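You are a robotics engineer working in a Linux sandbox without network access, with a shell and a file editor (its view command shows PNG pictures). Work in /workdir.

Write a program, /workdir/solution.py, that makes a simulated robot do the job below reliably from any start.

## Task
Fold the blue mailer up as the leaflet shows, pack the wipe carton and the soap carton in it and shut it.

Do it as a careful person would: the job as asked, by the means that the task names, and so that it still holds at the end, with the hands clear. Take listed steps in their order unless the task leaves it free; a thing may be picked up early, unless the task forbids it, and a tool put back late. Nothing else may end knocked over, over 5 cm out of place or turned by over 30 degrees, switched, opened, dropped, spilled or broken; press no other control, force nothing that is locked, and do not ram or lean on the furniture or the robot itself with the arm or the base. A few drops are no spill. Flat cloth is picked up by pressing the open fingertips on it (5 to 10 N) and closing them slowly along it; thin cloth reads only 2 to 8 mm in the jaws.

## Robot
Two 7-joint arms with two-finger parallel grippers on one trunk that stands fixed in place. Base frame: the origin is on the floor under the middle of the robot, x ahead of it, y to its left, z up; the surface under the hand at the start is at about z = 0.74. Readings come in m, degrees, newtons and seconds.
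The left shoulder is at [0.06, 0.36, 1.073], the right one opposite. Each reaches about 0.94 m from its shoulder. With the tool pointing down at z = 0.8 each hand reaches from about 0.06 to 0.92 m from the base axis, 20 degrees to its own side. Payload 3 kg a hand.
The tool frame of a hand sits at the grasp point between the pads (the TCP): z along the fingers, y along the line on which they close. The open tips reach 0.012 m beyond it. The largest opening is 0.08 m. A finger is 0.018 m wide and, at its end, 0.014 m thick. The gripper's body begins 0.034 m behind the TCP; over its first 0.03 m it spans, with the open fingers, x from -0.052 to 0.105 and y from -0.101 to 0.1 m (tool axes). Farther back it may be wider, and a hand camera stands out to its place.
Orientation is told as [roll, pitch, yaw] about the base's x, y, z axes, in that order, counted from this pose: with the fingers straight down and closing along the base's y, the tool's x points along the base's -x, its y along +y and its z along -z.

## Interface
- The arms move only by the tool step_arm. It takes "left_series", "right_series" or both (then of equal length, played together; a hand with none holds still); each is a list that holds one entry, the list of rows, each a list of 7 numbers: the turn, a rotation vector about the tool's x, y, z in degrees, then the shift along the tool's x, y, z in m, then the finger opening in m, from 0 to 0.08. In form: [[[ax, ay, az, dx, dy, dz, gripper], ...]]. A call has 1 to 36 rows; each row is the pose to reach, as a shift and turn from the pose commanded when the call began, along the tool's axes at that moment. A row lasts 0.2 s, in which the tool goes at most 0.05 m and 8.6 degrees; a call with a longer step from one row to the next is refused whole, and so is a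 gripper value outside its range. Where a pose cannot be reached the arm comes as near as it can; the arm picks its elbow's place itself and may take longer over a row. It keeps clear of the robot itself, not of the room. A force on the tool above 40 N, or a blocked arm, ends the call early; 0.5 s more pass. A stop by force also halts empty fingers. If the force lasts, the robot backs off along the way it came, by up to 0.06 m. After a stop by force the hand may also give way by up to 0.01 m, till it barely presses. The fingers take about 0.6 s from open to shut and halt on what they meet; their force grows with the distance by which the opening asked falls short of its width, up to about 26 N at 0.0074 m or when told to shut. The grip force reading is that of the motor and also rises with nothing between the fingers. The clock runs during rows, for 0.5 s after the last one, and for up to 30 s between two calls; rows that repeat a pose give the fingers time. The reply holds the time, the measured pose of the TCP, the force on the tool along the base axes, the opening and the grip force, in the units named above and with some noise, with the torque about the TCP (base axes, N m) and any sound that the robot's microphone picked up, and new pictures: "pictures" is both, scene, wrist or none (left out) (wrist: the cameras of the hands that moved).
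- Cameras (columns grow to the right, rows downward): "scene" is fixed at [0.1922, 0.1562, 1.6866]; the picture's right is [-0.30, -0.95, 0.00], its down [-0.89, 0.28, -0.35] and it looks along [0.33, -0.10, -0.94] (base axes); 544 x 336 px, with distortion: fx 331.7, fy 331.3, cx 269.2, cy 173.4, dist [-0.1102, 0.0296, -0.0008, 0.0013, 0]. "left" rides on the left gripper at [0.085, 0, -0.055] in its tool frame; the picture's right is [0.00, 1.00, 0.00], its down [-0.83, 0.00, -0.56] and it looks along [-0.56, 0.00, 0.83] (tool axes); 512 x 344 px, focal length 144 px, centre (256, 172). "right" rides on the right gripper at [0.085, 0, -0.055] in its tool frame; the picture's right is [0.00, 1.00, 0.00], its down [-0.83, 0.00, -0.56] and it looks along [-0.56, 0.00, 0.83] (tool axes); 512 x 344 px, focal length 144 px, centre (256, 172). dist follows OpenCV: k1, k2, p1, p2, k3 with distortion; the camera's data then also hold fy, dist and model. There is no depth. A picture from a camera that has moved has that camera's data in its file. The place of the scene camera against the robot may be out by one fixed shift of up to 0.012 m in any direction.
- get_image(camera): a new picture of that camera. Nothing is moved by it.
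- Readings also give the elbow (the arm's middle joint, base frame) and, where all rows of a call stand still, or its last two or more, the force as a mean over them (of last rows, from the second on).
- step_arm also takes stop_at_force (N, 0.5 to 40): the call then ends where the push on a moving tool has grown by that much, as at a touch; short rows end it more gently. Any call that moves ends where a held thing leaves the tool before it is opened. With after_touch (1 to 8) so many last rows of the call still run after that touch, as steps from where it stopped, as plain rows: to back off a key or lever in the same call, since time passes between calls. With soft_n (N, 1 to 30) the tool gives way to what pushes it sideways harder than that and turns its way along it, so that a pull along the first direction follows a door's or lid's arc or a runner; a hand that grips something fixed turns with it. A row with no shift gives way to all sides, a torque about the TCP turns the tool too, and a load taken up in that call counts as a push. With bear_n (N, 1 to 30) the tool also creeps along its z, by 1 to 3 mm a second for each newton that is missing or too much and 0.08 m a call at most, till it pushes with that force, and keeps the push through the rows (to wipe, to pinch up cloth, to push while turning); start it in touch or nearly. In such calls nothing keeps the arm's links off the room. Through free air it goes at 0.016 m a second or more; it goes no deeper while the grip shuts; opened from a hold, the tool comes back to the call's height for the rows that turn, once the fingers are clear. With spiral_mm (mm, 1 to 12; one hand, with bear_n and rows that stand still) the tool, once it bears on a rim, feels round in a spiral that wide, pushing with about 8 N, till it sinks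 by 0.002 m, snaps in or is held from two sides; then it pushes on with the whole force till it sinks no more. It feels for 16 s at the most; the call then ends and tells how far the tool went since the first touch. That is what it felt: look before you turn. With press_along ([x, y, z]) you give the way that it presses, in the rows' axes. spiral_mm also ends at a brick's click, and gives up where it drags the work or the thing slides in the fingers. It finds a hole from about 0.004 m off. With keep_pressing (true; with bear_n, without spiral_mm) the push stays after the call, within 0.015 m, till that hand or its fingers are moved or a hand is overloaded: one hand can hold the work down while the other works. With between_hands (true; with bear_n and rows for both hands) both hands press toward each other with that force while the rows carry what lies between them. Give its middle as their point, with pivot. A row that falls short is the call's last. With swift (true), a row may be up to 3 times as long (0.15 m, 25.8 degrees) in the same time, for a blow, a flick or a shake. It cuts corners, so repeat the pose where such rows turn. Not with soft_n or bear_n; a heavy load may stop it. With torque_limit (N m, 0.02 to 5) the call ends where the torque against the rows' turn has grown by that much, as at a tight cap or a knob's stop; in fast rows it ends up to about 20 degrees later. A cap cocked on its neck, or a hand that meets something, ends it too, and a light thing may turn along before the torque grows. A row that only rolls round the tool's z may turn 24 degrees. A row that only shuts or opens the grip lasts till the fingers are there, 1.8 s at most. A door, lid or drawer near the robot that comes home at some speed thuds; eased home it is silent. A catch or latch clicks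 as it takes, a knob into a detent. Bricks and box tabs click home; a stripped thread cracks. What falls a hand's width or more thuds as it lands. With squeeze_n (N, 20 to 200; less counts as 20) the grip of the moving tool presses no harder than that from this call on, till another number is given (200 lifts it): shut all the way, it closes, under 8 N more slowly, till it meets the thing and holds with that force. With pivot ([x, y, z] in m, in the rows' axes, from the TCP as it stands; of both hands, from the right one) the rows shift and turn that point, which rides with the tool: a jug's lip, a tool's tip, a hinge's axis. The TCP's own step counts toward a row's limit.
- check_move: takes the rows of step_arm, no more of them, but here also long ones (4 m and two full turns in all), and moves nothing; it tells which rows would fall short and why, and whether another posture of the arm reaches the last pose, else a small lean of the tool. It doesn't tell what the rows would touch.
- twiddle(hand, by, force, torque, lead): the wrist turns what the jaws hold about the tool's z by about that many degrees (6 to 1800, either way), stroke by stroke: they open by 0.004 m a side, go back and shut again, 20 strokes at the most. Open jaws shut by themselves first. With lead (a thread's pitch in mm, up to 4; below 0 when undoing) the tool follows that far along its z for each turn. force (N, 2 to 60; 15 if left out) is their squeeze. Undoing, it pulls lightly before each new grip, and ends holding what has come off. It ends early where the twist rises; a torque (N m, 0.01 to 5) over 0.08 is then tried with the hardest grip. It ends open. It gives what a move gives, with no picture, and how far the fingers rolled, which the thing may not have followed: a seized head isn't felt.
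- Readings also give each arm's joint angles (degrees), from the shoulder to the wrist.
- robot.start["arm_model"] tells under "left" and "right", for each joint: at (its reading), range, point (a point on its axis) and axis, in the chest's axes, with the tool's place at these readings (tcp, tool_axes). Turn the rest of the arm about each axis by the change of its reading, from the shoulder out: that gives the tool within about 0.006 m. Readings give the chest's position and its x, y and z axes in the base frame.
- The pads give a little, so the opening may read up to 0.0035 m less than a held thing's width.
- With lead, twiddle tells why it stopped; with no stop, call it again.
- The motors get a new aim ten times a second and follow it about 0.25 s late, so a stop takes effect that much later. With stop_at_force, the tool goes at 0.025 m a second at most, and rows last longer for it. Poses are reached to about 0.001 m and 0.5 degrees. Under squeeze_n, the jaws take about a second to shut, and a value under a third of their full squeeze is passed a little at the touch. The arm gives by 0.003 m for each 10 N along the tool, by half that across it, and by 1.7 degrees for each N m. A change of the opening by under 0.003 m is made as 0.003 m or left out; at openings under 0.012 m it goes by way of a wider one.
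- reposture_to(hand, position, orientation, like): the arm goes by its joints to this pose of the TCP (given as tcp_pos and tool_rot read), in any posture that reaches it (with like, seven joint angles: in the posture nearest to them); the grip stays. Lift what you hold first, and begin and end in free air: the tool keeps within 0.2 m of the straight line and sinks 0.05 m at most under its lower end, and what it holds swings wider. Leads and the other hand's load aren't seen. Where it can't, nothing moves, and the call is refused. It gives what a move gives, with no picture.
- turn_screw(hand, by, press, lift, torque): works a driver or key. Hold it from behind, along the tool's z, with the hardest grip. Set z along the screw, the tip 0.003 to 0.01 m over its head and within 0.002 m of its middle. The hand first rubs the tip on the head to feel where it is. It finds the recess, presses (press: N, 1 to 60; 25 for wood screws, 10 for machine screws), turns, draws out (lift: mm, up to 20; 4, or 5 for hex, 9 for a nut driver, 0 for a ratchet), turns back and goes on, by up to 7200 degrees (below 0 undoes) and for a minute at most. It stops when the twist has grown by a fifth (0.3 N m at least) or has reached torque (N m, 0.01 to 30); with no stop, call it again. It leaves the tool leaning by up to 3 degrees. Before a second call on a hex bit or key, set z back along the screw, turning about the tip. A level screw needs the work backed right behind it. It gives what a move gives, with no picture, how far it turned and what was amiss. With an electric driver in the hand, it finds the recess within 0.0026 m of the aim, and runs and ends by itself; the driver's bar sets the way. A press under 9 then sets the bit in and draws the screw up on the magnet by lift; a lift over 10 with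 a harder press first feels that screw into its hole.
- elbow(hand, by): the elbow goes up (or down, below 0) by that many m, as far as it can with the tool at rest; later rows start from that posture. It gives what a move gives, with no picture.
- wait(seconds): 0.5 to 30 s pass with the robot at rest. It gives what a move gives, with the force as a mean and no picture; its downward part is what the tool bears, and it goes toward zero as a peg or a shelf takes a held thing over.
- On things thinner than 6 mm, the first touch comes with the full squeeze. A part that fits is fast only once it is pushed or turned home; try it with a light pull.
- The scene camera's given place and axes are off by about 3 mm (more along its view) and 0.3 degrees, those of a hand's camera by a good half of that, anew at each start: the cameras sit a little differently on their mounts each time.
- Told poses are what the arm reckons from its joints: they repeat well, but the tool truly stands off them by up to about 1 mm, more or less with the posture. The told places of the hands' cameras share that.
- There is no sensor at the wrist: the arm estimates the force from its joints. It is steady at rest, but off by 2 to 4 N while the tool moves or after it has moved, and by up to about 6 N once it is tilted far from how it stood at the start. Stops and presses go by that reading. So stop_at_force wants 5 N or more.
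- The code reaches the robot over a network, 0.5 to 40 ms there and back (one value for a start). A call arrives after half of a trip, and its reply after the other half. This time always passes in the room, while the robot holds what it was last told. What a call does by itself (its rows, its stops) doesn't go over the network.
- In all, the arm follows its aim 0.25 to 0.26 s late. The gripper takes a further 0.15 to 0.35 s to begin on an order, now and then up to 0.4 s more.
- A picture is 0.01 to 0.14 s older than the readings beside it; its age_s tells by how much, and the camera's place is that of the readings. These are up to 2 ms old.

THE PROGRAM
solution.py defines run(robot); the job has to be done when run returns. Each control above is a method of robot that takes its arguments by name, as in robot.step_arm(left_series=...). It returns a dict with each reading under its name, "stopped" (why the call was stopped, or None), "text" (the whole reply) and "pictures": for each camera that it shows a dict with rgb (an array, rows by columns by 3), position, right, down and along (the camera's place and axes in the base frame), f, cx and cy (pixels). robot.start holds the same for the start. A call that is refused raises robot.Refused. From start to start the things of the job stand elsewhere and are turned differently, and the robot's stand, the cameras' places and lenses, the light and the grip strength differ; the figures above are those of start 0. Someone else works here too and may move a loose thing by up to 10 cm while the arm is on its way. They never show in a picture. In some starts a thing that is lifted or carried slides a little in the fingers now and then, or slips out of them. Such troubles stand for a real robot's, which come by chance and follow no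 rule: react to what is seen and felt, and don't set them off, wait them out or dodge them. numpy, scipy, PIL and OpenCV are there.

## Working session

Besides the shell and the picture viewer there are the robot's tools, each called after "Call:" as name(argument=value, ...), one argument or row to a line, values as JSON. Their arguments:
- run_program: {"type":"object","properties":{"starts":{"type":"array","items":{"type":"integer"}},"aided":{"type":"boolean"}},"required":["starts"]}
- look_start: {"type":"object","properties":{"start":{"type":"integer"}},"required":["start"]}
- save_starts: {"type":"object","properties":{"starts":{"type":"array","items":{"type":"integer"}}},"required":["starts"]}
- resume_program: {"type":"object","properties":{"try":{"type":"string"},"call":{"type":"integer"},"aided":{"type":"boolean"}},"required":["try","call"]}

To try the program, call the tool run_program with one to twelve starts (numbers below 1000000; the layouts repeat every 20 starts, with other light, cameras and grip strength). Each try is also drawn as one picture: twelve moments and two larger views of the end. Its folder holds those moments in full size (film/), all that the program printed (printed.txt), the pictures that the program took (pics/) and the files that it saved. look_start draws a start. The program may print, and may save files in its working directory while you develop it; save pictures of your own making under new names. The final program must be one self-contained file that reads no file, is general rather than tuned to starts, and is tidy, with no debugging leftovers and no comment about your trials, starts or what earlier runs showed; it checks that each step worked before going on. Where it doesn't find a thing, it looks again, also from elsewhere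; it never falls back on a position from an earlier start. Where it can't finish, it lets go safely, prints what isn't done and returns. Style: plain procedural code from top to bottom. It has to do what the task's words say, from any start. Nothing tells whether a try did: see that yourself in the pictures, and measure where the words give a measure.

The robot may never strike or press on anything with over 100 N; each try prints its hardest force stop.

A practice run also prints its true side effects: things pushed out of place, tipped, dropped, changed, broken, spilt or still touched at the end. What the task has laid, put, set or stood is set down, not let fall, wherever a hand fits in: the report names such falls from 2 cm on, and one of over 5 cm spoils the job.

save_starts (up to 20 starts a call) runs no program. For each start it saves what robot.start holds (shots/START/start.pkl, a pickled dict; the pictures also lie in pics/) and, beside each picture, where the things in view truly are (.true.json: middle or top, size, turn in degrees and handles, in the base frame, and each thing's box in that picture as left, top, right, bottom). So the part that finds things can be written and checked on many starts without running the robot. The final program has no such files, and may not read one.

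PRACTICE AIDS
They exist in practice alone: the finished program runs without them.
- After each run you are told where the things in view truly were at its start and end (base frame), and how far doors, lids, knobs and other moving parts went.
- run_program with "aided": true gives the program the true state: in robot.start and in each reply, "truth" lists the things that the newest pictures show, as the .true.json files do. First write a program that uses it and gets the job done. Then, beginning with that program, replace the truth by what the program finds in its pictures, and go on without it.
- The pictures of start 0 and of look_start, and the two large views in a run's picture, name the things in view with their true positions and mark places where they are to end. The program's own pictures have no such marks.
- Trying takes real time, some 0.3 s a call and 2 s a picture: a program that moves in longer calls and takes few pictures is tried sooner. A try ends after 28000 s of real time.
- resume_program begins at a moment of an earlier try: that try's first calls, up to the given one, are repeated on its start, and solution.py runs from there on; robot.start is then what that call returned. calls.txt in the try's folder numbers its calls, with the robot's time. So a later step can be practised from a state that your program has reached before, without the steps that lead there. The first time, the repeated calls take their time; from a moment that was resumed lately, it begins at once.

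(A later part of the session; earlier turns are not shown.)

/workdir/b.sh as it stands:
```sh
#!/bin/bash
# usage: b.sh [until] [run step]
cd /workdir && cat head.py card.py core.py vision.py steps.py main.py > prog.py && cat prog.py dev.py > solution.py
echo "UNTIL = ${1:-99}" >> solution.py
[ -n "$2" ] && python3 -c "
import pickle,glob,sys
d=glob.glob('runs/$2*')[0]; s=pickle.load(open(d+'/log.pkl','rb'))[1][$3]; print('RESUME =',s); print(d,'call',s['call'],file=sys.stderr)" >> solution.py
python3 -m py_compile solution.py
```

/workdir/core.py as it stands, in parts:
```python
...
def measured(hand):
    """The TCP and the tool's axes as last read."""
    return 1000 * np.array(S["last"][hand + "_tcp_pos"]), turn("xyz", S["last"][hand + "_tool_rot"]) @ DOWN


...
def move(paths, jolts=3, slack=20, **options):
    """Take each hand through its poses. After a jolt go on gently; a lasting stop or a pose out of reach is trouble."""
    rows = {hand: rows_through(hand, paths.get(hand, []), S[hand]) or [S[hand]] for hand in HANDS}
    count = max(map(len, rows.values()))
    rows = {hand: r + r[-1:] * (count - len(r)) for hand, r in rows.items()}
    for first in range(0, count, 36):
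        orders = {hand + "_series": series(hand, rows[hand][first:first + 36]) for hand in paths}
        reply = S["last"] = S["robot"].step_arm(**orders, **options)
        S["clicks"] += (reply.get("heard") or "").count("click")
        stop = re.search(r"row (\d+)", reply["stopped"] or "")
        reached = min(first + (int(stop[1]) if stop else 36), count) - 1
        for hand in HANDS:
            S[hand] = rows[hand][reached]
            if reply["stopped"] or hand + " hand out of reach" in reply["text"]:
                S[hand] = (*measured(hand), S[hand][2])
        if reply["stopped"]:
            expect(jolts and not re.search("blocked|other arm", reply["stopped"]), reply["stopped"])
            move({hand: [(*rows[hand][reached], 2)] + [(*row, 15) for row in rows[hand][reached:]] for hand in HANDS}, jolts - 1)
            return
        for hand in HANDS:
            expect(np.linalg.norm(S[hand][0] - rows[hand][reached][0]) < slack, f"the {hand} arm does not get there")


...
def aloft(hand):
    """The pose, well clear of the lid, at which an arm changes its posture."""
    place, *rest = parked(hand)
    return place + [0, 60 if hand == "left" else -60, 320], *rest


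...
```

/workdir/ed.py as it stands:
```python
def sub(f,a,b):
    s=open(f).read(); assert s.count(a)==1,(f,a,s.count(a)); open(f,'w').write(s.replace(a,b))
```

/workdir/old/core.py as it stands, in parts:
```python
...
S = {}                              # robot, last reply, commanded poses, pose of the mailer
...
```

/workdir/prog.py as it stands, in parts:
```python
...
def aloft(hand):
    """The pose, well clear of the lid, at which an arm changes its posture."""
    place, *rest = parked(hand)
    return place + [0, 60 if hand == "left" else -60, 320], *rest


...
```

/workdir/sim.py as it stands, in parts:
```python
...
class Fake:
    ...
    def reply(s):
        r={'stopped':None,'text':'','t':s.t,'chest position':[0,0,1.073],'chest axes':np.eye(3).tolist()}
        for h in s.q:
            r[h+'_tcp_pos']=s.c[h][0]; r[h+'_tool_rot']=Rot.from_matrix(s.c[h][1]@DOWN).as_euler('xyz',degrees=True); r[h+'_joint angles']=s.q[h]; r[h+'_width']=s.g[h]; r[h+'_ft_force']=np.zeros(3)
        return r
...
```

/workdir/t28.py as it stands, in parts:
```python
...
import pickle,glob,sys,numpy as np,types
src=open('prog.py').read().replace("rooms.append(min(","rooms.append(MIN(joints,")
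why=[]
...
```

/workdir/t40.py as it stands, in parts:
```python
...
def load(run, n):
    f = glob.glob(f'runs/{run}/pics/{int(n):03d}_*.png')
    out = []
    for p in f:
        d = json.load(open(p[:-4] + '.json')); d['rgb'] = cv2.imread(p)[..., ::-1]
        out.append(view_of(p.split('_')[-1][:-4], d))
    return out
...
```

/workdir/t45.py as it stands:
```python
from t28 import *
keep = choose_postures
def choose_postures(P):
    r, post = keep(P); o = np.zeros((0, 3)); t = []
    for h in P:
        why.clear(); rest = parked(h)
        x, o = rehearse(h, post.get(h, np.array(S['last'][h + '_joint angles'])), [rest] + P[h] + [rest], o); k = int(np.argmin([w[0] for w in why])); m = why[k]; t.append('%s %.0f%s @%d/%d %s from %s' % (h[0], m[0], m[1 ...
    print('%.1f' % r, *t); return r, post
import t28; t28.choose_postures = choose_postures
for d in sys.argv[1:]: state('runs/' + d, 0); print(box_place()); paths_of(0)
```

```bash
cd /workdir && python3 - <<'E'
import pickle,glob,numpy as np
for d,n in (('082_start414',None),('074_start309',None),('065_start272',None)):
    L,ST=pickle.load(open('runs/%s/log.pkl'%d,'rb'))
    for i,e in enumerate(L):
        if 'out of reach' in e['r']['text'] and e['name']=='step_arm' and len([k for k in e['k'] if 'series' in k])==2:
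            nx=L[i+1]['c'] if i+1<len(L) else None
            print(d,e['n'],len(e['k']['left_series'][0]),e['w'][:3],[l for l in e['r']['text'].splitlines() if 'reach' in l], [round(float(np.linalg.norm(nx[h][0]-1000*np.array(e['r'][h+'_tcp_pos'])))) for h in ('left','right')])
E
for h in 270 285 300; do sed "s/-60, 320\]/-60, $h]/" prog.py > /tmp/p.py; sed "s/open('prog.py')/open('\/tmp\/p.py')/" t28.py > /tmp/t28.py; cp t45.py /tmp/; echo $h; python3 /tmp/t45.py 082_start412 077_start320 077_start326 | cut -c1-24 | tr '\n' '|'; echo; done
```

```text
082_start414 46 9 ['move:181', 'let_go:624', 'crease:773'] ['left hand out of reach, approached as far as the arm can: row 4 (row 4: the arm would meet the other arm; short by 0.013 m and 0.0 degrees)'] [0, 107]
074_start309 291 36 ['move:181', 'move:191', 'move:191'] ['left hand out of reach, approached as far as the arm can: row 15 (row 15: the arm would meet the other arm; short by 0.0 m and 10.0 degrees)'] [0, 2]
074_start309 304 11 ['move:181', 'park:205', 'look:520'] ['right hand out of reach, approached as far as the arm can: row 9 (row 9: the arm is stretched; short by 0.005 m and 1.0 degrees)'] [53, 0]
074_start309 314 6 ['move:181', 'park:205', 'look:508'] ['right hand out of reach, approached as far as the arm can: row 1 (row 1: the arm is stretched; short by 0.039 m and 4.0 degrees)'] [188, 0]
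074_start309 318 5 ['move:181', 'park:205', 'look:520'] ['right hand out of reach, approached as far as the arm can: row 1 (row 1: the arm is stretched; short by 0.038 m and 8.0 degrees)'] [106, 0]
074_start309 325 4 ['move:181', 'park:205', 'look:508'] ['left hand out of reach, approached as far as the arm can: row 1 (row 1: the arm would meet the other arm; short by 0.01 m and 1.0 degrees)', 'right hand out of reach, approached as far as the arm can: row 1 (row 1: the arm is stretched; short by 0.036 m and 4.0 degrees)'] [0, 0]
074_start309 329 3 ['move:181', 'park:205', 'look:520'] ['right hand out of reach, approached as far as the arm can: row 1 (row 1: the arm is stretched; short by 0.038 m and 8.0 degrees)'] [80, 0]
074_start309 336 4 ['move:181', 'park:205', 'look:508'] ['right hand out of reach, approached as far as the arm can: row 1 (row 1: the arm is stretched; short by 0.035 m and 4.0 degrees)'] [96, 0]
074_start309 340 4 ['move:181', 'park:205', 'look:520'] ['right hand out of reach, approached as far as the arm can: row 1 (row 1: the arm is stretched; short by 0.026 m and 5.0 degrees)'] [95, 0]
074_start309 347 4 ['move:181', 'park:205', 'look:508'] ['right hand out of reach, approached as far as the arm can: row 1 (row 1: the arm is stretched; short by 0.032 m and 4.0 degrees)'] [62, 0]
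074_start309 351 5 ['move:181', 'park:205', 'look:520'] ['right hand out of reach, approached as far as the arm can: row 1 (row 1: the arm is stretched; short by 0.029 m and 5.0 degrees)'] [103, 0]
065_start272 268 9 ['move:176', 'park:200', 'look:503'] ['right hand out of reach, approached as far as the arm can: row 7 (row 7: the arm is stretched; short by 0.022 m and 1.0 degrees)'] [78, 0]
065_start272 273 3 ['move:176', 'park:200', 'look:498'] ['right hand out of reach, approached as far as the arm can: row 1 (row 1: the arm is stretched; short by 0.033 m and 1.0 degrees)'] [138, 0]
065_start272 277 3 ['move:176', 'park:200', 'look:498'] ['right hand out of reach, approached as far as the arm can: row 1 (row 1: the arm is stretched; short by 0.029 m and 1.0 degrees)'] [86, 0]
065_start272 281 10 ['move:176', 'park:200', 'look:503'] ['right hand out of reach, approached as far as the arm can: row 1 (row 1: the arm is stretched; short by 0.037 m and 4.0 degrees)'] [224, 0]
065_start272 282 10 ['move:176', 'park:200', 'look:498'] ['right hand out of reach, approached as far as the arm can: row 1 (row 1: the arm is stretched; short by 0.038 m and 4.0 degrees)'] [178, 0]
065_start272 286 15 ['move:176', 'park:200', 'look:503'] ['right hand out of reach, approached as far as the arm can: row 1 (row 1: the arm is stretched; short by 0.037 m and 4.0 degrees)'] [199, 0]
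270
[440. 169. -38.]|-8.1 l -12s @16/23 [-105|-16.6 r 22o @13/24 [ 35.|1.3 l -2L @16/23 [ -2.  |-11.1 r 8L @10/21 [ 65. |[433. 154. -25.]|-17.8 l -20s @16/23 [-12|0.8 r 19o @10/21 [ 55.  |9.3 l 7L @16/23 [ 151.  |4.6 r 16o @10/21 [ 65.  |[432. 149. -29.]|-16.2 l -19s @16/23 [ -9|-4.5 r 19o @10/21 [ 53. |10.6 l 8L @16/23 [ 159. |-1.0 r 16o @10/21 [ 64. |
285
[440. 169. -38.]|-8.2 l -12s @16/23 [-105|-16.6 r 22o @13/24 [ 35.|1.3 l -26 @13/23 [  8.  |-11.2 r 8L @10/21 [ 65. |[433. 154. -25.]|-18.4 l -21s @16/23 [-11|0.8 r 19o @10/21 [ 55.  |8.7 l 6L @16/23 [144.  1|4.6 r 16o @10/21 [ 65.  |[432. 149. -29.]|-8.6 l -11s @9/23 [  62.|-4.6 r 19o @10/21 [ 53. |11.5 l 9L @16/23 [ 158. |-1.0 r 16o @10/21 [ 64. |
300
[440. 169. -38.]|-8.3 l -12s @16/23 [-105|-16.7 r 22o @13/24 [ 36.|2.1 l -16 @13/23 [ -6.  |-11.3 r 8L @10/21 [ 65. |[433. 154. -25.]|-19.1 l -21s @16/23 [-11|0.8 r 19o @10/21 [ 55.  |8.2 l 6L @16/23 [139.  1|4.5 r 16o @10/21 [ 65.  |[432. 149. -29.]|-8.6 l -11s @9/23 [  63.|-4.6 r 19o @10/21 [ 53. |12.1 l 9L @9/23 [136.  3|-1.1 r 16o @10/21 [ 64. |
```

```bash
cd /workdir && python3 - <<'E'
from ed import sub
sub('core.py','''            S[hand] = rows[hand][reached]
            if reply["stopped"] or hand + " hand out of reach" in reply["text"]:
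''','''            S[hand] = rows[hand][reached]
            cut_short = "out of reach" in reply["text"] and np.linalg.norm(S[hand][0] - measured(hand)[0]) > 15
            if reply["stopped"] or cut_short or hand + " hand out of reach" in reply["text"]:
''')
sub('core.py','-60, 320]','-60, 300]')
E
./b.sh; python3 t44.py | cut -c1-150; python3 t31.py '[0,2,4,5,6,7,10,11,12,13]' 0 | grep -v '^    ' | cut -c1-200; cat vision.py
```

```text
(430, 0, 0) left 41 -45>75 [42.0, 175.0, 188.0] low 159 | 41 -30>75 [42.0, 175.0, 188.0] low 159 | 41 -15>75 [42.0, 175.0, 188.0] low 159 | lowest 159
(430, 0, 0) right 41 -45>75 [42.0, -175.0, 188.0] low 159 | 41 -30>75 [42.0, -175.0, 188.0] low 159 | 41 -15>75 [42.0, -175.0, 188.0] low 159 | lowest
(440, 110, 0) left 18 -45>75 [59.0, 164.0, 170.0] low 152 | 18 -30>75 [59.0, 164.0, 170.0] low 152 | 18 -15>75 [59.0, 164.0, 170.0] low 152 | lowest 1
(440, 110, 0) right 67 -45>75 [18.0, -151.0, 279.0] low 186 | 67 -30>75 [18.0, -151.0, 279.0] low 193 | 67 -15>75 [18.0, -151.0, 279.0] low 195 | lowe
(440, 170, -38) left 74 -45>75 [103.0, 156.0, 249.0] low 220 | 74 -30>75 [103.0, 156.0, 249.0] low 220 | 74 -15>75 [103.0, 156.0, 249.0] low 220 | low
(440, 170, -38) right 93 -15>0 [100.0, -162.0, 296.0] low 215 | 93 -15>15 [100.0, -162.0, 296.0] low 215 | 93 -15>30 [100.0, -162.0, 296.0] low 215 | 
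(520, -40, 12) left 63 -45>75 [24.0, 147.0, 276.0] low 194 | 63 -30>75 [24.0, 147.0, 276.0] low 198 | 63 -15>75 [24.0, 147.0, 276.0] low 198 | lowest 
(520, -40, 12) right 70 -45>75 [67.0, -172.0, 235.0] low 223 | 70 -30>75 [67.0, -172.0, 235.0] low 223 | 70 -15>75 [67.0, -172.0, 235.0] low 223 | low
(380, -20, -20) left 37 -45>75 [43.0, 171.0, 186.0] low 177 | 37 -30>75 [43.0, 171.0, 186.0] low 177 | 37 -15>75 [43.0, 171.0, 186.0] low 177 | lowest
(380, -20, -20) right 39 -45>75 [59.0, -116.0, 277.0] low 164 | 39 -30>75 [59.0, -116.0, 277.0] low 168 | 39 -15>75 [59.0, -116.0, 277.0] low 168 | lo
0 raise the front wall 18 [-0.  7. 21. 23. 30.]
2 raise the back wall 18 [22. 23. 24. 27. 37.]
4 fold the left ears 18 [ 5.  6. 12. 18. 22.]
5 fold the right ears 18 [12. 12. 17. 19. 24.]
6 roll the right wall 18 [22. 23. 27. 29. 34.]
7 roll the left wall 18 [17. 17. 22. 22. 30.]
10 bend the tuck flap 18 [23. 23. 25. 26. 29.]
11 bend the left wing 18 [22. 22. 24. 25. 27.]
12 bend the right wing 18 [22. 23. 23. 26. 27.]
13 shut the lid 18 [23. 23. 24. 29. 40.]


# ---------------------------------------------------------------- seeing

def grown(mask, size):
    """A mask without its specks, made wider."""
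    clean = cv2.morphologyEx(np.uint8(mask), cv2.MORPH_OPEN, np.ones((3, 3), np.uint8))
    return cv2.dilate(clean, np.ones((size, size), np.uint8)) > 0


def view_of(camera, picture):
    """A picture with masks of the things' colours, and points along the edges where blue card meets the table's wood."""
    rgb = cv2.GaussianBlur(np.float32(picture["rgb"]), (0, 0), 0.7) + 4
    if camera in HANDS:
        rgb = rgb[:int(picture["cy"] + 0.72 * picture["f"])]   # the other rows show the gripper's body
    red, green, blue = np.moveaxis(rgb, -1, 0)
    brown = rgb[(red > 1.3 * blue) & (red > 1.05 * green) & (green > 1.1 * blue) & (blue > 0.55 * green)]
    if len(brown) > 500:   # the table's wood tells the light and the colour cast
        rgb *= WOOD / np.median(brown[brown[:, 1] >= np.median(brown[:, 1])], axis=0)
    red, green, blue = np.moveaxis(rgb, -1, 0)
    warm, cool = red / green, blue / green
    card = (blue > 1.55 * red) & (cool > 1.18)
    wood = (red > 1.25 * blue) & (cool < 0.92) & (red > 45)
    pale = grown((warm > 0.8) & (warm < 1.12) & (cool > 0.85) & (cool < 1.25) & (green > 50), 1)
    masks = {"card": card,
             "table": card | (warm > 1.1) & (warm < 1.38) & (cool > 0.56) & (cool < 0.86),
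             "wipe carton": binary_propagation(grown(pale & (blue > 130), 1), mask=pale),
             "soap carton": (warm > 1.2) & (cool > 0.93) & (red > 50)}

    box = np.ones((7, 7), np.uint8)
    level = blue - red - (cv2.dilate(blue - red, box) + cv2.erode(blue - red, box)) / 2
    slope = np.stack(np.gradient(blue - red)[::-1], -1)
    steep = np.linalg.norm(slope, axis=-1)
    found = grown(card, 7) & grown(wood, 7) & (np.abs(level) < 0.5 * steep)
    outward = (level[found] / steep[found] + MARGIN + 0.35) / steep[found]
    edge = np.argwhere(found)[:, ::-1] + 0.5 - outward[:, None] * slope[found]
    return dict(picture, camera=camera, edge=edge[::len(edge) // 400 + 1], masks=masks,
                inland=cv2.distanceTransform(np.uint8(wood), cv2.DIST_L2, 5))


def photo(camera):
    return view_of(camera, S["robot"].get_image(camera=camera)["pictures"][camera])


def project(view, points):
    """The pixels at which a camera, with its mounting error, sees these points of the base frame."""
    error = S["errors"][view["camera"]]
    seen = (points - 1000 * np.array(view["position"])) @ np.array([view["right"], view["down"], view["along"]]).T
    seen = (seen - error[:3]) @ cv2.Rodrigues(np.radians(error[3:] / 10))[0]
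    flat = seen[..., :2] / np.maximum(seen[..., 2:], 5)
    square = np.minimum((flat ** 2).sum(-1, keepdims=True), 2)
    k1, k2 = view.get("dist", (0, 0))[:2]
    return flat * (1 + k1 * square + k2 * square ** 2) * [view["f"], view.get("fy", view["f"])] + [view["cx"], view["cy"]]


def sample(view, image, points):
    """The values that one of a view's images has at these points of the base frame."""
    return map_coordinates(np.float32(image), np.moveaxis(project(view, points)[..., ::-1] - 0.5, -1, 0), float, order=1)


def slabs(place, angles):
    """The corners of every panel in the base frame."""
    axes = turn("z", place[2])
    return [(np.array([(*p, z) for p in PANELS[name][3] for z in (-1.5, 1.5)]) @ fold.T + shift) @ axes.T + [*place[:2], S["table"]]
            for name, (fold, shift) in panel_frames(angles).items()]


def misfit(views, solids):
    """How far each edge point lies outside the outline of these convex solids, in pixels."""
    misses = []
    for view in views:
        distances = []
        for corners in np.split(project(view, np.vstack(solids)), np.cumsum([len(s) for s in solids])[:-1]):
            hull = corners[cv2.convexHull(np.float32(corners), returnPoints=False)[:, 0]]
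            normals = (np.roll(hull, -1, 0) - hull)[:, ::-1] * [1, -1]
            normals /= np.linalg.norm(normals, axis=1, keepdims=True) + 1e-9
            distances.append((normals @ view["edge"].T - (normals * hull).sum(1, keepdims=True)).max(0))
        misses.append(np.min(distances, axis=0) - MARGIN)
    return np.concatenate(misses)


def settle(residuals, guess):
    """The values near a guess that leave the least residuals, stray edge points aside."""
    for scale in (5, 0.8):
        fit = least_squares(lambda x: residuals(guess + 10 * x), np.zeros(len(guess)), loss="cauchy", f_scale=scale, max_nfev=15, ftol=1e-3)
        guess = guess + 10 * fit.x
    return guess


def best_of(residuals, guesses, scale):
    return min(guesses, key=lambda guess: np.log1p((residuals(guess) / scale) ** 2).sum())


def search_mailer(views, turns):
    """Find the mailer anywhere near where it is thought to be."""
    views = [dict(view, edge=view["edge"][::4]) for view in views]

    def residuals(place):
        return misfit(views, slabs(place, S["angles"]))

    shifts = range(-160, 161, 40)
    places = [settle(residuals, best_of(residuals, box_place() + list(product(shifts, shifts, [angle])), 10))
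              for angle in turns]
    x, y, heading = best_of(residuals, places, 2)
    set_box(x, y, (heading + 180) % 360 - 180)


def explained(views, place, angles):
    """The share of the edges in these views that a mailer with this place and these angles accounts for."""
    misses = misfit(views, slabs(place, angles))
    return np.sum(np.abs(misses) < 1.5) / max(len(misses), 200)


def fit_mailer(views, likely, unsure=()):
    """The mailer's place and the angles of its creases that fit these views, and the share of edges that they explain."""
    names = list(dict.fromkeys([*unsure, *likely]))
    expected = np.array([likely.get(name, 0) for name in names], float)
    spread = np.array([120 if name in unsure else 20 for name in names])

    def residuals(values):
        solids = slabs(values[:3], dict(zip(names, values[3:])))
        on_wood = [np.maximum(sample(view, view["inland"], np.vstack(solids)) - 2.5, 0) for view in views]
        return np.concatenate([misfit(views, solids), *on_wood * 3, np.repeat((values[3:] - expected) / spread, 16)])

    values = settle(residuals, np.r_[box_place(), expected])
    for k in range(3, 3 + len(unsure)):
        values = best_of(residuals, [np.r_[values[:k], angle, values[k + 1:]] for angle in (values[k], *range(0, 100, 8))], 2)
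    values = settle(residuals, values)
    angles = dict(zip(names, values[3:]))
    return values[:3], angles, explained(views, values[:3], angles)


def calibrate(views):
    """Work out how the cameras sit on their mounts from views of the flat blank, and place the blank exactly."""
    spread = np.repeat([4, 4, 4, 4, 25, 8], 3)

    def residuals(values):
        S["errors"] = dict(zip(CAMERAS, values[3:].reshape(3, 6)))
        return np.r_[misfit(views, slabs(values[:3], {})), np.repeat(values[3:] / spread, 9)]

    values = settle(residuals, np.r_[box_place(), np.zeros(18)])
    S["errors"] = dict(zip(CAMERAS, values[3:].reshape(3, 6)))
    set_box(*values[:3])


def spot_carton(name, views):
    """The middle and the heading of a carton that lies on the table, or None if no view shows it whole."""
    *size, height = CARTONS[name]
    ticks = np.arange(-480, 480, 1.5)
    grid = np.stack(np.meshgrid(ticks, ticks, [height]), -1)[:, :, 0] + S["origin"]
    best, least = None, np.inf
    for view in views:
        top = grown(sample(view, view["masks"][name], grid) > 0.5, 1)
        for outline in cv2.findContours(np.uint8(top), cv2.RETR_EXTERNAL, cv2.CHAIN_APPROX_SIMPLE)[0]:
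            outline = np.float32(grid[outline[:, 0, 1], outline[:, 0, 0], :2])
            middle, sides, heading = cv2.minAreaRect(outline)
            if sides[0] < sides[1]:
                sides, heading = sides[::-1], heading + 90
            excess = np.subtract(sides, size)
            if excess.min() < -9 or excess.max() > 25 or cv2.contourArea(cv2.convexHull(outline)) < 0.85 * np.prod(sides):
                continue
            axes, middle = turn("z", heading), np.array([*middle, S["table"]])
            to_camera = (1000 * np.array(view["position"]) - middle) @ axes
            ring = [(a * (sides[0] / 2 + 22), b * (sides[1] / 2 + 22), height) for a, b in product((-1, 0, 1), repeat=2) if a or b]
            doubt = np.abs(excess).sum() + np.linalg.norm(to_camera) / 30
            if doubt < least and sample(view, view["masks"]["table"], middle + np.array(ring) @ axes.T).mean() > 0.35:
                flank = np.clip(excess + 1, 0, height * np.abs(to_camera[:2]) / to_camera[2]) * np.sign(to_camera[:2])
                best, least = np.r_[middle[:2] - axes[:2, :2] @ flank / 2, heading], doubt
    return best


def spot_again(name, spot, view):
    """Where a close view shows a carton. If its outline runs into something behind it, it has to cover its known place."""
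    found = spot_carton(name, [view])
    if found is not None:
        return found
    length, width, height = CARTONS[name]
    rim = np.array([(a * (length / 2 - 10), b * (width / 2 - 5), height) for a, b in product((-1, 0, 1), (-1, 1))])
    covered = sample(view, view["masks"][name], rim @ turn("z", spot[2]).T + [*spot[:2], S["table"]])
    expect(covered.min() > 0.3, f"the {name} is no longer where it was")
    return spot


def slid_by(name, hand):
    """How far a held carton sits ahead of its place in the hand, judged by the end that faces the hand's camera."""
    view, (place, axes) = photo(hand), measured(hand)
    shifts = np.arange(-25, 25, 0.5)
    strip = np.stack(np.meshgrid(CARTONS[name][0] / 2 - LEAD - shifts, range(-22, 23, 4), [TIP + 6]), -1)[:, :, 0]
    return shifts[np.argmax(sample(view, view["masks"][name], place + strip @ axes.T).mean(axis=0) > 0.5)]


def on_table(points):
    """Which of these points of the base frame were seen to lie on the bare table or on the mailer."""
    return np.max([sample(view, view["masks"]["table"], points) for view in S["table views"]], axis=0) > 0.5


def is_packed(name, views):
    """Whether a carton's colour shows on the floor of the mailer."""
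    floor = np.array(list(product(range(-40, 41, 4), range(-72, 73, 4), [21]))) @ S["axes"].T + S["origin"]
    return sum(sample(view, view["masks"][name], floor).mean() > 0.07 for view in views) >= 2


def is_shut(views):
    """Whether the hands' cameras see no card above the top of the far side wall."""
    air = np.array([(u, -105, 90) for u in range(-55, -14, 5)])
    return all(sample(view, view["masks"]["card"], air * [1, side, 1] @ S["axes"].T + S["origin"]).mean() < 0.6
               for hand, side in zip(HANDS, (1, -1)) for view in views if view["camera"] == hand)


def room_from_cartons(points):
    """The least distance along the table from these points to a carton."""
    return min([np.linalg.norm(np.maximum(np.abs((points - [x, y, 0]) @ turn("z", heading)) - np.divide(CARTONS[name], 2), 0)[:, :2], axis=1).min()
                for name, (x, y, heading) in S["cartons"].items()], default=999)


def judge_folds(views, hoped):
    """The fit with the hoped-for angles, unless other angles of those creases explain the views clearly better."""
    fits = [fit_mailer(views, S["angles"] | hoped)]
    for guess in (hoped, {name: 0.55 * angle for name, angle in hoped.items()}, {}) if hoped else ():
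        fits.append(fit_mailer(views, S["angles"] | guess, [name for name in hoped if hoped[name]]))
    return next(fit for fit in fits if fit[2] > max(other[2] for other in fits) - 0.03)


def look(hoped=None):
    """Find the mailer and the cartons, from higher up if need be. `hoped` holds angles that a step was to leave."""
    hoped, known = hoped or {}, box_place()
    first = 160 if hoped.get("tuck") or hoped.get("lid") else 0   # from lower down these are out of view
    for height in (first, 100, 180):
        park(height)
        S["views"] = views = [photo(camera) for camera in CAMERAS]
        if height != first:
            search_mailer(views, range(-45, 46, 15) if S["angles"] else range(-180, 180, 15))
        if not S["angles"] and not hoped:
            calibrate(views)
        place, S["seen"], share = judge_folds(views, hoped)
        set_box(*place if share > 0.4 else known)
        if share > 0.6:
            break
    expect(share > 0.6, "the mailer cannot be made out in the pictures")
    if height:
        park()
        views += [photo(hand) for hand in HANDS]
        place, S["seen"], _ = fit_mailer(views, S["seen"])
        set_box(*place)
    S["cartons"] = {name: spot for name in CARTONS if (spot := spot_carton(name, views)) is not None}


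def check_place(hand):
    """Make sure, with this hand's camera and the fixed one, that nobody has moved the mailer."""
    views = [photo(hand), photo("scene")]
    (x, y, heading), _, share = fit_mailer(views, S["seen"])
    near = share > 0.35 and np.hypot(*in_box_frame(x, y)) < 6 and abs(heading - S["heading"]) < 3.5
    expect(near or explained(views, box_place(), S["seen"]) > max(share, 0.55), "the mailer has moved")
```

```bash
cd /workdir && ./b.sh && cp prog.py solution.py && cp prog.py old/prog_v2.py && python3 -m pyflakes solution.py 2>/dev/null; md5sum solution.py
```

```text
c79d87af42b463bd0178b4bf5255806a  solution.py
```

Call:
run_program(
  starts=[430,431,432,433,434,435,436,437,438,439],
)

```text
start 430: the program ran to its end; ended at 797 s after 382 calls; force stops 0; side effects: none; picture: runs/083_start430/film.png
truly, at the start (base frame, m): blue mailer middle [0.424, -0.037, 0.741], turned -87.0 degrees; wipe carton middle [0.615, 0.174, 0.749], turned -20.0 degrees; blue mailer inside top [0.428, -0.036, 0.743], turned -87.0 degrees; soap carton middle [0.552, -0.275, 0.749], turned 7.0 degrees; blue mailer left back ear middle [0.512, 0.097, 0.741], turned to 0.0 degrees (shut 90.0, open 0.0); blue mailer left lid wing middle [0.609, 0.088, 0.741], turned to 0.0 degrees (shut 90.0, open 0.0); blue mailer left inner wall middle [0.414, 0.167, 0.741], turned to 0.0 degrees (shut 90.0, open 0.0); blue mailer left wall top middle [0.416, 0.133, 0.741], turned to 0.0 degrees (shut 90.0, open 0.0); blue mailer left outer wall middle [0.417, 0.098, 0.741], turned to 0.0 degrees (shut 90.0, open 0.0); blue mailer right inner wall middle [0.435, -0.241, 0.741], turned to 0.0 degrees (shut 90.0, open 0.0); yellow t-shirt middle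 [0.521, 0.4, 0.772], its own corners (two of the hem, then the upper outer ends) [[0.442, 0.395, 0.741], [0.514, 0.404, 0.741], [0.57, 0.301, 0.741], [0.466, 0.476, 0.741]], the middle of its top edge [0.605, 0.377, 0.745], 20% lying open; blue mailer back wall middle [0.52, -0.032, 0.741], turned to -0.0 degrees (shut 90.0, open 0.0); blue mailer right wall top middle [0.433, -0.206, 0.741], turned to 0.0 degrees (shut 90.0, open 0.0); blue mailer lid middle [0.614, -0.027, 0.741], turned to 0.0 degrees (shut 90.0, open 0.0); blue mailer right back ear middle [0.525, -0.16, 0.741], turned to 0.0 degrees (shut 90.0, open 0.0); blue mailer left front ear middle [0.324, 0.087, 0.741], turned to -0.0 degrees (shut 90.0, open 0.0)
truly, at the end (base frame, m): blue mailer right wall top middle [0.435, -0.088, 0.805], turned to 88.0 degrees (shut 90.0, open 0.0); blue mailer left wall top middle [0.441, 0.112, 0.805], turned to 89.2 degrees (shut 90.0, open 0.0); blue mailer right outer wall middle [0.435, -0.092, 0.773], turned to 89.6 degrees (shut 90.0, open 0.0); blue mailer left outer wall middle [0.441, 0.115, 0.773], turned to 89.6 degrees (shut 90.0, open 0.0); blue mailer right inner wall middle [0.436, -0.085, 0.774], turned to 91.3 degrees (shut 90.0, open 0.0); blue mailer right lid wing middle [0.436, -0.08, 0.779], turned to 90.3 degrees (shut 90.0, open 0.0); blue mailer left inner wall middle [0.441, 0.108, 0.774], turned to 90.1 degrees (shut 90.0, open 0.0); yellow t-shirt middle [0.521, 0.4, 0.772], its own corners (two of the hem, then the upper outer ends) [[0.442, 0.395, 0.741], [0.514, 0.404, 0.741], [0.57, 0.301, 0.741], [0.466, 0.476, 0.741]], the middle of its top edge [0.605, 0.377, 0.745], 20% lying open; blue mailer lid middle [0.439, 0.012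, 0.802], turned to 90.9 degrees (shut 90.0, open 0.0); blue mailer front wall middle [0.374, 0.014, 0.773], turned to 89.2 degrees (shut 90.0, open 0.0); blue mailer back wall middle [0.502, 0.01, 0.773], turned to 91.2 degrees (shut 90.0, open 0.0); folded yellow t-shirt middle [0.548, 0.661, 0.771], turned -89.0 degrees
truly, parts that move: blue mailer left back ear turns from 90 (shut) to 0 (open) degrees: 0 at the start, -3 to 143.2 on the way, 89.6 at the end; blue mailer left lid wing turns from 90 (shut) to 0 (open) degrees: 0 at the start, 0 to 154.6 on the way, 89.9 at the end; blue mailer left inner wall turns from 90 (shut) to 0 (open) degrees: 0 at the start, 0 to 105.4 on the way, 90.1 at the end; blue mailer left wall top turns from 90 (shut) to 0 (open) degrees: 0 at the start, -0.2 to 98.1 on the way, 89.2 at the end; blue mailer left outer wall turns from 90 (shut) to 0 (open) degrees: 0 at the start, 0 to 90.4 on the way, 89.6 at the end; blue mailer right inner wall turns from 90 (shut) to 0 (open) degrees: 0 at the start, 0 to 110 on the way, 91.3 at the end; blue mailer back wall turns from 90 (shut) to 0 (open) degrees: -0 at the start, -0 to 136.6 on the way, 91.2 at the end; blue mailer right wall top turns from 90 (shut) to 0 (open) degrees: 0 at the start, -0.4 to 97.6 on the way, 88 at the end
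The mailer is folded, packed and shut.

start 431: the program ran to its end; ended at 798 s after 376 calls; force stops 1, the hardest at 40 N; side effects: none; picture: runs/083_start431/film.png
truly, at the start (base frame, m): blue mailer middle [0.474, 0.007, 0.741], turned -96.0 degrees; wipe carton middle [0.649, 0.214, 0.749], turned -17.0 degrees; blue mailer inside top [0.478, 0.007, 0.743], turned -96.0 degrees; soap carton middle [0.648, -0.253, 0.749], turned 167.0 degrees; yellow t-shirt middle [0.571, 0.399, 0.772], its own corners (two of the hem, then the upper outer ends) [[0.492, 0.395, 0.741], [0.564, 0.403, 0.741], [0.62, 0.301, 0.741], [0.516, 0.476, 0.741]], the middle of its top edge [0.655, 0.377, 0.745], 20% lying open; blue mailer left inner wall middle [0.494, 0.211, 0.741], turned to 0.0 degrees (shut 90.0, open 0.0); blue mailer left wall top middle [0.491, 0.177, 0.741], turned to 0.0 degrees (shut 90.0, open 0.0); blue mailer left back ear middle [0.581, 0.126, 0.741], turned to 0.0 degrees (shut 90.0, open 0.0); blue mailer left outer wall middle [0.487, 0.142, 0.741], turned to 0.0 degrees (shut 90.0, open 0.0); blue mailer left lid wing middle [0.675, 0.104, 0.741], turned to 0.0 degrees (shut 90.0, open 0.0); blue mailer left front ear middle [0.393, 0.145, 0.741], turned to -0.0 degrees (shut 90.0, open 0.0); blue mailer right lid wing middle [0.653, -0.126, 0.741], turned to 0.0 degrees (shut 90.0, open 0.0); blue mailer right back ear middle [0.556, -0.13, 0.741], turned to 0.0 degrees (shut 90.0, open 0.0); blue mailer right inner wall middle [0.455, -0.196, 0.741], turned to 0.0 degrees (shut 90.0, open 0.0); blue mailer right wall top middle [0.458, -0.162, 0.741], turned to 0.0 degrees (shut 90.0, open 0.0); blue mailer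 right outer wall middle [0.461, -0.127, 0.741], turned to 0.0 degrees (shut 90.0, open 0.0)
truly, at the end (base frame, m): blue mailer right wall top middle [0.423, -0.095, 0.805], turned to 88.4 degrees (shut 90.0, open 0.0); blue mailer left wall top middle [0.433, 0.105, 0.805], turned to 89.8 degrees (shut 90.0, open 0.0); blue mailer right outer wall middle [0.423, -0.098, 0.773], turned to 89.6 degrees (shut 90.0, open 0.0); blue mailer left outer wall middle [0.433, 0.109, 0.773], turned to 89.6 degrees (shut 90.0, open 0.0); blue mailer right lid wing middle [0.423, -0.087, 0.779], turned to 89.9 degrees (shut 90.0, open 0.0); blue mailer right inner wall middle [0.423, -0.091, 0.774], turned to 90.9 degrees (shut 90.0, open 0.0); blue mailer left inner wall middle [0.432, 0.102, 0.774], turned to 89.6 degrees (shut 90.0, open 0.0); yellow t-shirt middle [0.571, 0.399, 0.772], its own corners (two of the hem, then the upper outer ends) [[0.492, 0.395, 0.741], [0.564, 0.403, 0.741], [0.62, 0.301, 0.741], [0.516, 0.476, 0.741]], the middle of its top edge [0.655, 0.377, 0.745], 20% lying open; blue mailer lid middle [0.428, 0.005, 0.802], turned to 90.9 degrees (shut 90.0, open 0.0); blue mailer front wall middle [0.363, 0.008, 0.773], turned to 89.2 degrees (shut 90.0, open 0.0); blue mailer back wall middle [0.491, 0.002, 0.773], turned to 91.2 degrees (shut 90.0, open 0.0)
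truly, parts that move: blue mailer left inner wall turns from 90 (shut) to 0 (open) degrees: 0 at the start, 0 to 101.3 on the way, 89.6 at the end; blue mailer left wall top turns from 90 (shut) to 0 (open) degrees: 0 at the start, -0.4 to 98 on the way, 89.8 at the end; blue mailer left back ear turns from 90 (shut) to 0 (open) degrees: 0 at the start, -3 to 142.6 on the way, 89.6 at the end; blue mailer left outer wall turns from 90 (shut) to 0 (open) degrees: 0 at the start, 0 to 89.7 on the way, 89.6 at the end; blue mailer left lid wing turns from 90 (shut) to 0 (open) degrees: 0 at the start, 0 to 154 on the way, 89.5 at the end; blue mailer left front ear turns from 90 (shut) to 0 (open) degrees: -0 at the start, -14.6 to 142.8 on the way, 89.6 at the end; blue mailer right lid wing turns from 90 (shut) to 0 (open) degrees: 0 at the start, 0 to 154.6 on the way, 89.9 at the end; blue mailer right back ear turns from 90 (shut) to 0 (open) degrees: 0 at the start, -1.2 to 143.7 on the way, 89.6 at the end
The mailer is folded, packed and shut.

start 432: the program ran to its end; ended at 805 s after 395 calls; force stops 0; side effects: none; picture: runs/083_start432/film.png
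truly, at the start (base frame, m): blue mailer middle [0.44, 0.17, 0.741], turned -128.0 degrees; wipe carton middle [0.703, 0.28, 0.749], turned 122.0 degrees; blue mailer inside top [0.444, 0.167, 0.743], turned -128.0 degrees; soap carton middle [0.67, -0.184, 0.749], turned 168.0 degrees; blue mailer right lid wing middle [0.519, -0.039, 0.741], turned to 0.0 degrees (shut 90.0, open 0.0); blue mailer right back ear middle [0.435, 0.01, 0.741], turned to 0.0 degrees (shut 90.0, open 0.0); blue mailer lid middle [0.59, 0.053, 0.741], turned to -0.0 degrees (shut 90.0, open 0.0); blue mailer left inner wall middle [0.566, 0.33, 0.741], turned to 0.0 degrees (shut 90.0, open 0.0); blue mailer right wall top middle [0.336, 0.036, 0.741], turned to 0.0 degrees (shut 90.0, open 0.0); blue mailer left wall top middle [0.545, 0.303, 0.741], turned to 0.0 degrees (shut 90.0, open 0.0); blue mailer right outer wall middle [0.357, 0.064, 0.741], turned to 0.0 degrees (shut 90.0, open 0.0); yellow t-shirt middle [0.571, 0.5, 0.772], its own corners (two of the hem, then the upper outer ends) [[0.492, 0.495, 0.741], [0.564, 0.504, 0.741], [0.62, 0.401, 0.741], [0.516, 0.576, 0.741]], the middle of its top edge [0.655, 0.477, 0.745], 20% lying open; blue mailer right inner wall middle [0.314, 0.009, 0.741], turned to 0.0 degrees (shut 90.0, open 0.0); blue mailer back wall middle [0.516, 0.111, 0.741], turned to -0.0 degrees (shut 90.0, open 0.0); blue mailer tuck flap middle [0.661, -0.003, 0.741], turned to -0.0 degrees (shut 90.0, open 0.0); blue mailer left outer wall middle [0.524, 0.276, 0.741], turned to 0.0 degrees (shut 90.0, open 0.0)
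truly, at the end (base frame, m): blue mailer right wall top middle [0.428, -0.101, 0.805], turned to 88.4 degrees (shut 90.0, open 0.0); blue mailer left wall top middle [0.426, 0.1, 0.805], turned to 88.8 degrees (shut 90.0, open 0.0); blue mailer right outer wall middle [0.428, -0.104, 0.773], turned to 89.6 degrees (shut 90.0, open 0.0); blue mailer left outer wall middle [0.426, 0.103, 0.773], turned to 89.6 degrees (shut 90.0, open 0.0); blue mailer right inner wall middle [0.428, -0.097, 0.774], turned to 90.9 degrees (shut 90.0, open 0.0); blue mailer left inner wall middle [0.426, 0.096, 0.774], turned to 90.5 degrees (shut 90.0, open 0.0); blue mailer lid middle [0.427, -0.001, 0.802], turned to 90.9 degrees (shut 90.0, open 0.0); blue mailer tuck flap middle [0.366, -0.001, 0.772], turned to 90.0 degrees (shut 90.0, open 0.0); blue mailer front wall middle [0.363, -0.001, 0.773], turned to 89.2 degrees (shut 90.0, open 0.0); blue mailer back wall middle [0.49, 0.0, 0.773], turned to 91.2 degrees (shut 90.0, open 0.0); yellow t-shirt middle [0.571, 0.5, 0.772], its own corners (two of the hem, then the upper outer ends) [[0.492, 0.495, 0.741], [0.564, 0.504, 0.741], [0.62, 0.401, 0.741], [0.516, 0.576, 0.741]], the middle of its top edge [0.655, 0.477, 0.745], 20% lying open
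truly, parts that move: blue mailer right lid wing turns from 90 (shut) to 0 (open) degrees: 0 at the start, 0 to 155.5 on the way, 90.1 at the end; blue mailer right back ear turns from 90 (shut) to 0 (open) degrees: 0 at the start, -2.9 to 143.2 on the way, 89.6 at the end; blue mailer lid turns from 90 (shut) to 0 (open) degrees: -0 at the start, -7.8 to 90.9 on the way, 90.9 at the end; blue mailer left inner wall turns from 90 (shut) to 0 (open) degrees: 0 at the start, 0 to 108.9 on the way, 90.5 at the end; blue mailer right wall top turns from 90 (shut) to 0 (open) degrees: 0 at the start, -0.4 to 90.5 on the way, 88.4 at the end; blue mailer left wall top turns from 90 (shut) to 0 (open) degrees: 0 at the start, -0.3 to 98 on the way, 88.8 at the end; blue mailer right outer wall turns from 90 (shut) to 0 (open) degrees: 0 at the start, 0 to 90.7 on the way, 89.6 at the end; blue mailer right inner wall turns from 90 (shut) to 0 (open) degrees: 0 at the start, 0 to 110.3 on the way, 90.9 at the end
The mailer is folded, packed and shut.

start 433: the program ran to its end; ended at 797 s after 398 calls; force stops 0; side effects: none; picture: runs/083_start433/film.png
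truly, at the start (base frame, m): blue mailer middle [0.399, -0.024, 0.741], turned -105.0 degrees; wipe carton middle [0.624, 0.166, 0.749], turned 2.0 degrees; blue mailer inside top [0.403, -0.025, 0.743], turned -105.0 degrees; soap carton middle [0.621, -0.3, 0.749], turned -15.0 degrees; blue mailer right back ear middle [0.458, -0.173, 0.741], turned to 0.0 degrees (shut 90.0, open 0.0); blue mailer right inner wall middle [0.348, -0.222, 0.741], turned to 0.0 degrees (shut 90.0, open 0.0); blue mailer right lid wing middle [0.555, -0.184, 0.741], turned to 0.0 degrees (shut 90.0, open 0.0); blue mailer right wall top middle [0.356, -0.189, 0.741], turned to 0.0 degrees (shut 90.0, open 0.0); blue mailer right outer wall middle [0.365, -0.155, 0.741], turned to 0.0 degrees (shut 90.0, open 0.0); yellow t-shirt middle [0.521, 0.35, 0.772], its own corners (two of the hem, then the upper outer ends) [[0.442, 0.345, 0.741], [0.514, 0.354, 0.741], [0.57, 0.251, 0.741], [0.466, 0.426, 0.741]], the middle of its top edge [0.605, 0.327, 0.745], 20% lying open; blue mailer left inner wall middle [0.451, 0.173, 0.741], turned to 0.0 degrees (shut 90.0, open 0.0); blue mailer left wall top middle [0.442, 0.14, 0.741], turned to 0.0 degrees (shut 90.0, open 0.0); blue mailer back wall middle [0.492, -0.049, 0.741], turned to -0.0 degrees (shut 90.0, open 0.0); blue mailer right front ear middle [0.276, -0.125, 0.741], turned to -0.0 degrees (shut 90.0, open 0.0); blue mailer left outer wall middle [0.433, 0.106, 0.741], turned to 0.0 degrees (shut 90.0, open 0.0); blue mailer lid middle [0.583, -0.072, 0.741], turned to -0.0 degrees (shut 90.0, open 0.0)
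truly, at the end (base frame, m): blue mailer right wall top middle [0.424, -0.1, 0.805], turned to 88.1 degrees (shut 90.0, open 0.0); blue mailer left wall top middle [0.423, 0.101, 0.805], turned to 89.2 degrees (shut 90.0, open 0.0); blue mailer right outer wall middle [0.424, -0.103, 0.773], turned to 89.6 degrees (shut 90.0, open 0.0); blue mailer left outer wall middle [0.423, 0.104, 0.773], turned to 89.6 degrees (shut 90.0, open 0.0); blue mailer right lid wing middle [0.424, -0.092, 0.779], turned to 89.2 degrees (shut 90.0, open 0.0); yellow t-shirt middle [0.521, 0.35, 0.771], its own corners (two of the hem, then the upper outer ends) [[0.442, 0.345, 0.741], [0.514, 0.354, 0.741], [0.57, 0.251, 0.741], [0.466, 0.426, 0.741]], the middle of its top edge [0.605, 0.327, 0.745], 20% lying open; blue mailer right inner wall middle [0.424, -0.096, 0.774], turned to 91.3 degrees (shut 90.0, open 0.0); blue mailer left inner wall middle [0.423, 0.097, 0.774], turned to 90.2 degrees (shut 90.0, open 0.0); blue mailer lid middle [0.424, 0.001, 0.802], turned to 90.9 degrees (shut 90.0, open 0.0); blue mailer front wall middle [0.359, 0.0, 0.773], turned to 89.2 degrees (shut 90.0, open 0.0); blue mailer back wall middle [0.487, 0.001, 0.773], turned to 91.2 degrees (shut 90.0, open 0.0); folded yellow t-shirt middle [0.548, 0.611, 0.771], turned -89.0 degrees; folded yellow t-shirt middle [0.558, 0.615, 0.75], turned -91.0 degrees
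truly, parts that move: blue mailer right back ear turns from 90 (shut) to 0 (open) degrees: 0 at the start, -1.2 to 143.9 on the way, 89.6 at the end; blue mailer right inner wall turns from 90 (shut) to 0 (open) degrees: 0 at the start, 0 to 111.3 on the way, 91.3 at the end; blue mailer right lid wing turns from 90 (shut) to 0 (open) degrees: 0 at the start, 0 to 153.7 on the way, 89.2 at the end; blue mailer right wall top turns from 90 (shut) to 0 (open) degrees: 0 at the start, -0.4 to 97.6 on the way, 88.1 at the end; blue mailer right outer wall turns from 90 (shut) to 0 (open) degrees: 0 at the start, 0 to 90.2 on the way, 89.6 at the end; blue mailer left inner wall turns from 90 (shut) to 0 (open) degrees: 0 at the start, 0 to 109.1 on the way, 90.2 at the end; blue mailer left wall top turns from 90 (shut) to 0 (open) degrees: 0 at the start, -0.3 to 98 on the way, 89.2 at the end; blue mailer back wall turns from 90 (shut) to 0 (open) degrees: -0 at the start, -0 to 91.2 on the way, 91.2 at the end
The mailer is folded, packed and shut.

start 434: the program ran to its end; ended at 775 s after 387 calls; force stops 0; side effects: none; picture: runs/083_start434/film.png
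truly, at the start (base frame, m): blue mailer middle [0.52, 0.01, 0.741], turned -90.0 degrees; wipe carton middle [0.744, 0.233, 0.749], turned 77.0 degrees; blue mailer inside top [0.524, 0.01, 0.743], turned -90.0 degrees; soap carton middle [0.713, -0.208, 0.749], turned 64.0 degrees; blue mailer right inner wall middle [0.52, -0.194, 0.741], turned to 0.0 degrees (shut 90.0, open 0.0); blue mailer right wall top middle [0.52, -0.16, 0.741], turned to 0.0 degrees (shut 90.0, open 0.0); blue mailer left inner wall middle [0.52, 0.214, 0.741], turned to 0.0 degrees (shut 90.0, open 0.0); blue mailer right outer wall middle [0.52, -0.125, 0.741], turned to 0.0 degrees (shut 90.0, open 0.0); blue mailer right back ear middle [0.614, -0.118, 0.741], turned to 0.0 degrees (shut 90.0, open 0.0); blue mailer left wall top middle [0.52, 0.18, 0.741], turned to 0.0 degrees (shut 90.0, open 0.0); blue mailer left outer wall middle [0.52, 0.145, 0.741], turned to 0.0 degrees (shut 90.0, open 0.0); blue mailer left front ear middle [0.426, 0.139, 0.741], turned to -0.0 degrees (shut 90.0, open 0.0); blue mailer right front ear middle [0.426, -0.118, 0.741], turned to -0.0 degrees (shut 90.0, open 0.0); blue mailer right lid wing middle [0.711, -0.105, 0.741], turned to 0.0 degrees (shut 90.0, open 0.0); blue mailer left back ear middle [0.614, 0.139, 0.741], turned to 0.0 degrees (shut 90.0, open 0.0); yellow t-shirt middle [0.621, 0.45, 0.772], its own corners (two of the hem, then the upper outer ends) [[0.542, 0.445, 0.741], [0.614, 0.454, 0.741], [0.67, 0.351, 0.741], [0.566, 0.526, 0.741]], the middle of its top edge [0.705, 0.427, 0.745], 20% lying open
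truly, at the end (base frame, m): blue mailer right wall top middle [0.425, -0.102, 0.805], turned to 88.3 degrees (shut 90.0, open 0.0); blue mailer left wall top middle [0.425, 0.098, 0.805], turned to 89.3 degrees (shut 90.0, open 0.0); blue mailer right outer wall middle [0.425, -0.106, 0.773], turned to 89.6 degrees (shut 90.0, open 0.0); blue mailer left outer wall middle [0.425, 0.101, 0.773], turned to 89.6 degrees (shut 90.0, open 0.0); blue mailer right inner wall middle [0.425, -0.098, 0.774], turned to 91.1 degrees (shut 90.0, open 0.0); blue mailer left inner wall middle [0.425, 0.094, 0.774], turned to 90.0 degrees (shut 90.0, open 0.0); blue mailer lid middle [0.426, -0.002, 0.802], turned to 90.9 degrees (shut 90.0, open 0.0); blue mailer front wall middle [0.361, -0.002, 0.773], turned to 89.2 degrees (shut 90.0, open 0.0); yellow t-shirt middle [0.621, 0.45, 0.772], its own corners (two of the hem, then the upper outer ends) [[0.542, 0.445, 0.741], [0.614, 0.454, 0.741], [0.67, 0.351, 0.741], [0.566, 0.526, 0.741]], the middle of its top edge [0.705, 0.427, 0.745], 20% lying open
truly, parts that move: blue mailer right inner wall turns from 90 (shut) to 0 (open) degrees: 0 at the start, 0 to 110.2 on the way, 91.1 at the end; blue mailer right wall top turns from 90 (shut) to 0 (open) degrees: 0 at the start, -0.5 to 95.7 on the way, 88.3 at the end; blue mailer left inner wall turns from 90 (shut) to 0 (open) degrees: 0 at the start, 0 to 107.8 on the way, 90 at the end; blue mailer right outer wall turns from 90 (shut) to 0 (open) degrees: 0 at the start, 0 to 90.4 on the way, 89.6 at the end; blue mailer right back ear turns from 90 (shut) to 0 (open) degrees: 0 at the start, -1.2 to 143 on the way, 89.6 at the end; blue mailer left wall top turns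 from 90 (shut) to 0 (open) degrees: 0 at the start, -0.5 to 98.1 on the way, 89.3 at the end; blue mailer left outer wall turns from 90 (shut) to 0 (open) degrees: 0 at the start, 0 to 89.9 on the way, 89.6 at the end; blue mailer left front ear turns from 90 (shut) to 0 (open) degrees: -0 at the start, -13.2 to 142.2 on the way, 89.6 at the end
Trying to crease the front wall: the left arm does not get there
The mailer is folded, packed and shut.

start 435: the program ran to its end; ended at 742 s after 358 calls; force stops 0; side effects: none; picture: runs/083_start435/film.png
truly, at the start (base frame, m): blue mailer middle [0.521, 0.033, 0.741], turned -94.0 degrees; wipe carton middle [0.698, 0.233, 0.749], turned -3.0 degrees; blue mailer inside top [0.525, 0.033, 0.743], turned -94.0 degrees; soap carton middle [0.724, -0.223, 0.749], turned 115.0 degrees; blue mailer left inner wall middle [0.533, 0.237, 0.741], turned to 0.0 degrees (shut 90.0, open 0.0); blue mailer left wall top middle [0.531, 0.203, 0.741], turned to 0.0 degrees (shut 90.0, open 0.0); blue mailer left outer wall middle [0.529, 0.168, 0.741], turned to 0.0 degrees (shut 90.0, open 0.0); yellow t-shirt middle [0.621, 0.45, 0.772], its own corners (two of the hem, then the upper outer ends) [[0.542, 0.445, 0.741], [0.614, 0.454, 0.741], [0.67, 0.351, 0.741], [0.566, 0.526, 0.741]], the middle of its top edge [0.705, 0.427, 0.745], 20% lying open; blue mailer left back ear middle [0.623, 0.156, 0.741], turned to 0.0 degrees (shut 90.0, open 0.0); blue mailer left front ear middle [0.435, 0.167, 0.741], turned to -0.0 degrees (shut 90.0, open 0.0); blue mailer left lid wing middle [0.718, 0.136, 0.741], turned to 0.0 degrees (shut 90.0, open 0.0); blue mailer back wall middle [0.616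, 0.027, 0.741], turned to -0.0 degrees (shut 90.0, open 0.0); blue mailer front wall middle [0.425, 0.039, 0.741], turned to 0.0 degrees (shut 90.0, open 0.0); blue mailer lid middle [0.71, 0.021, 0.741], turned to 0.0 degrees (shut 90.0, open 0.0)
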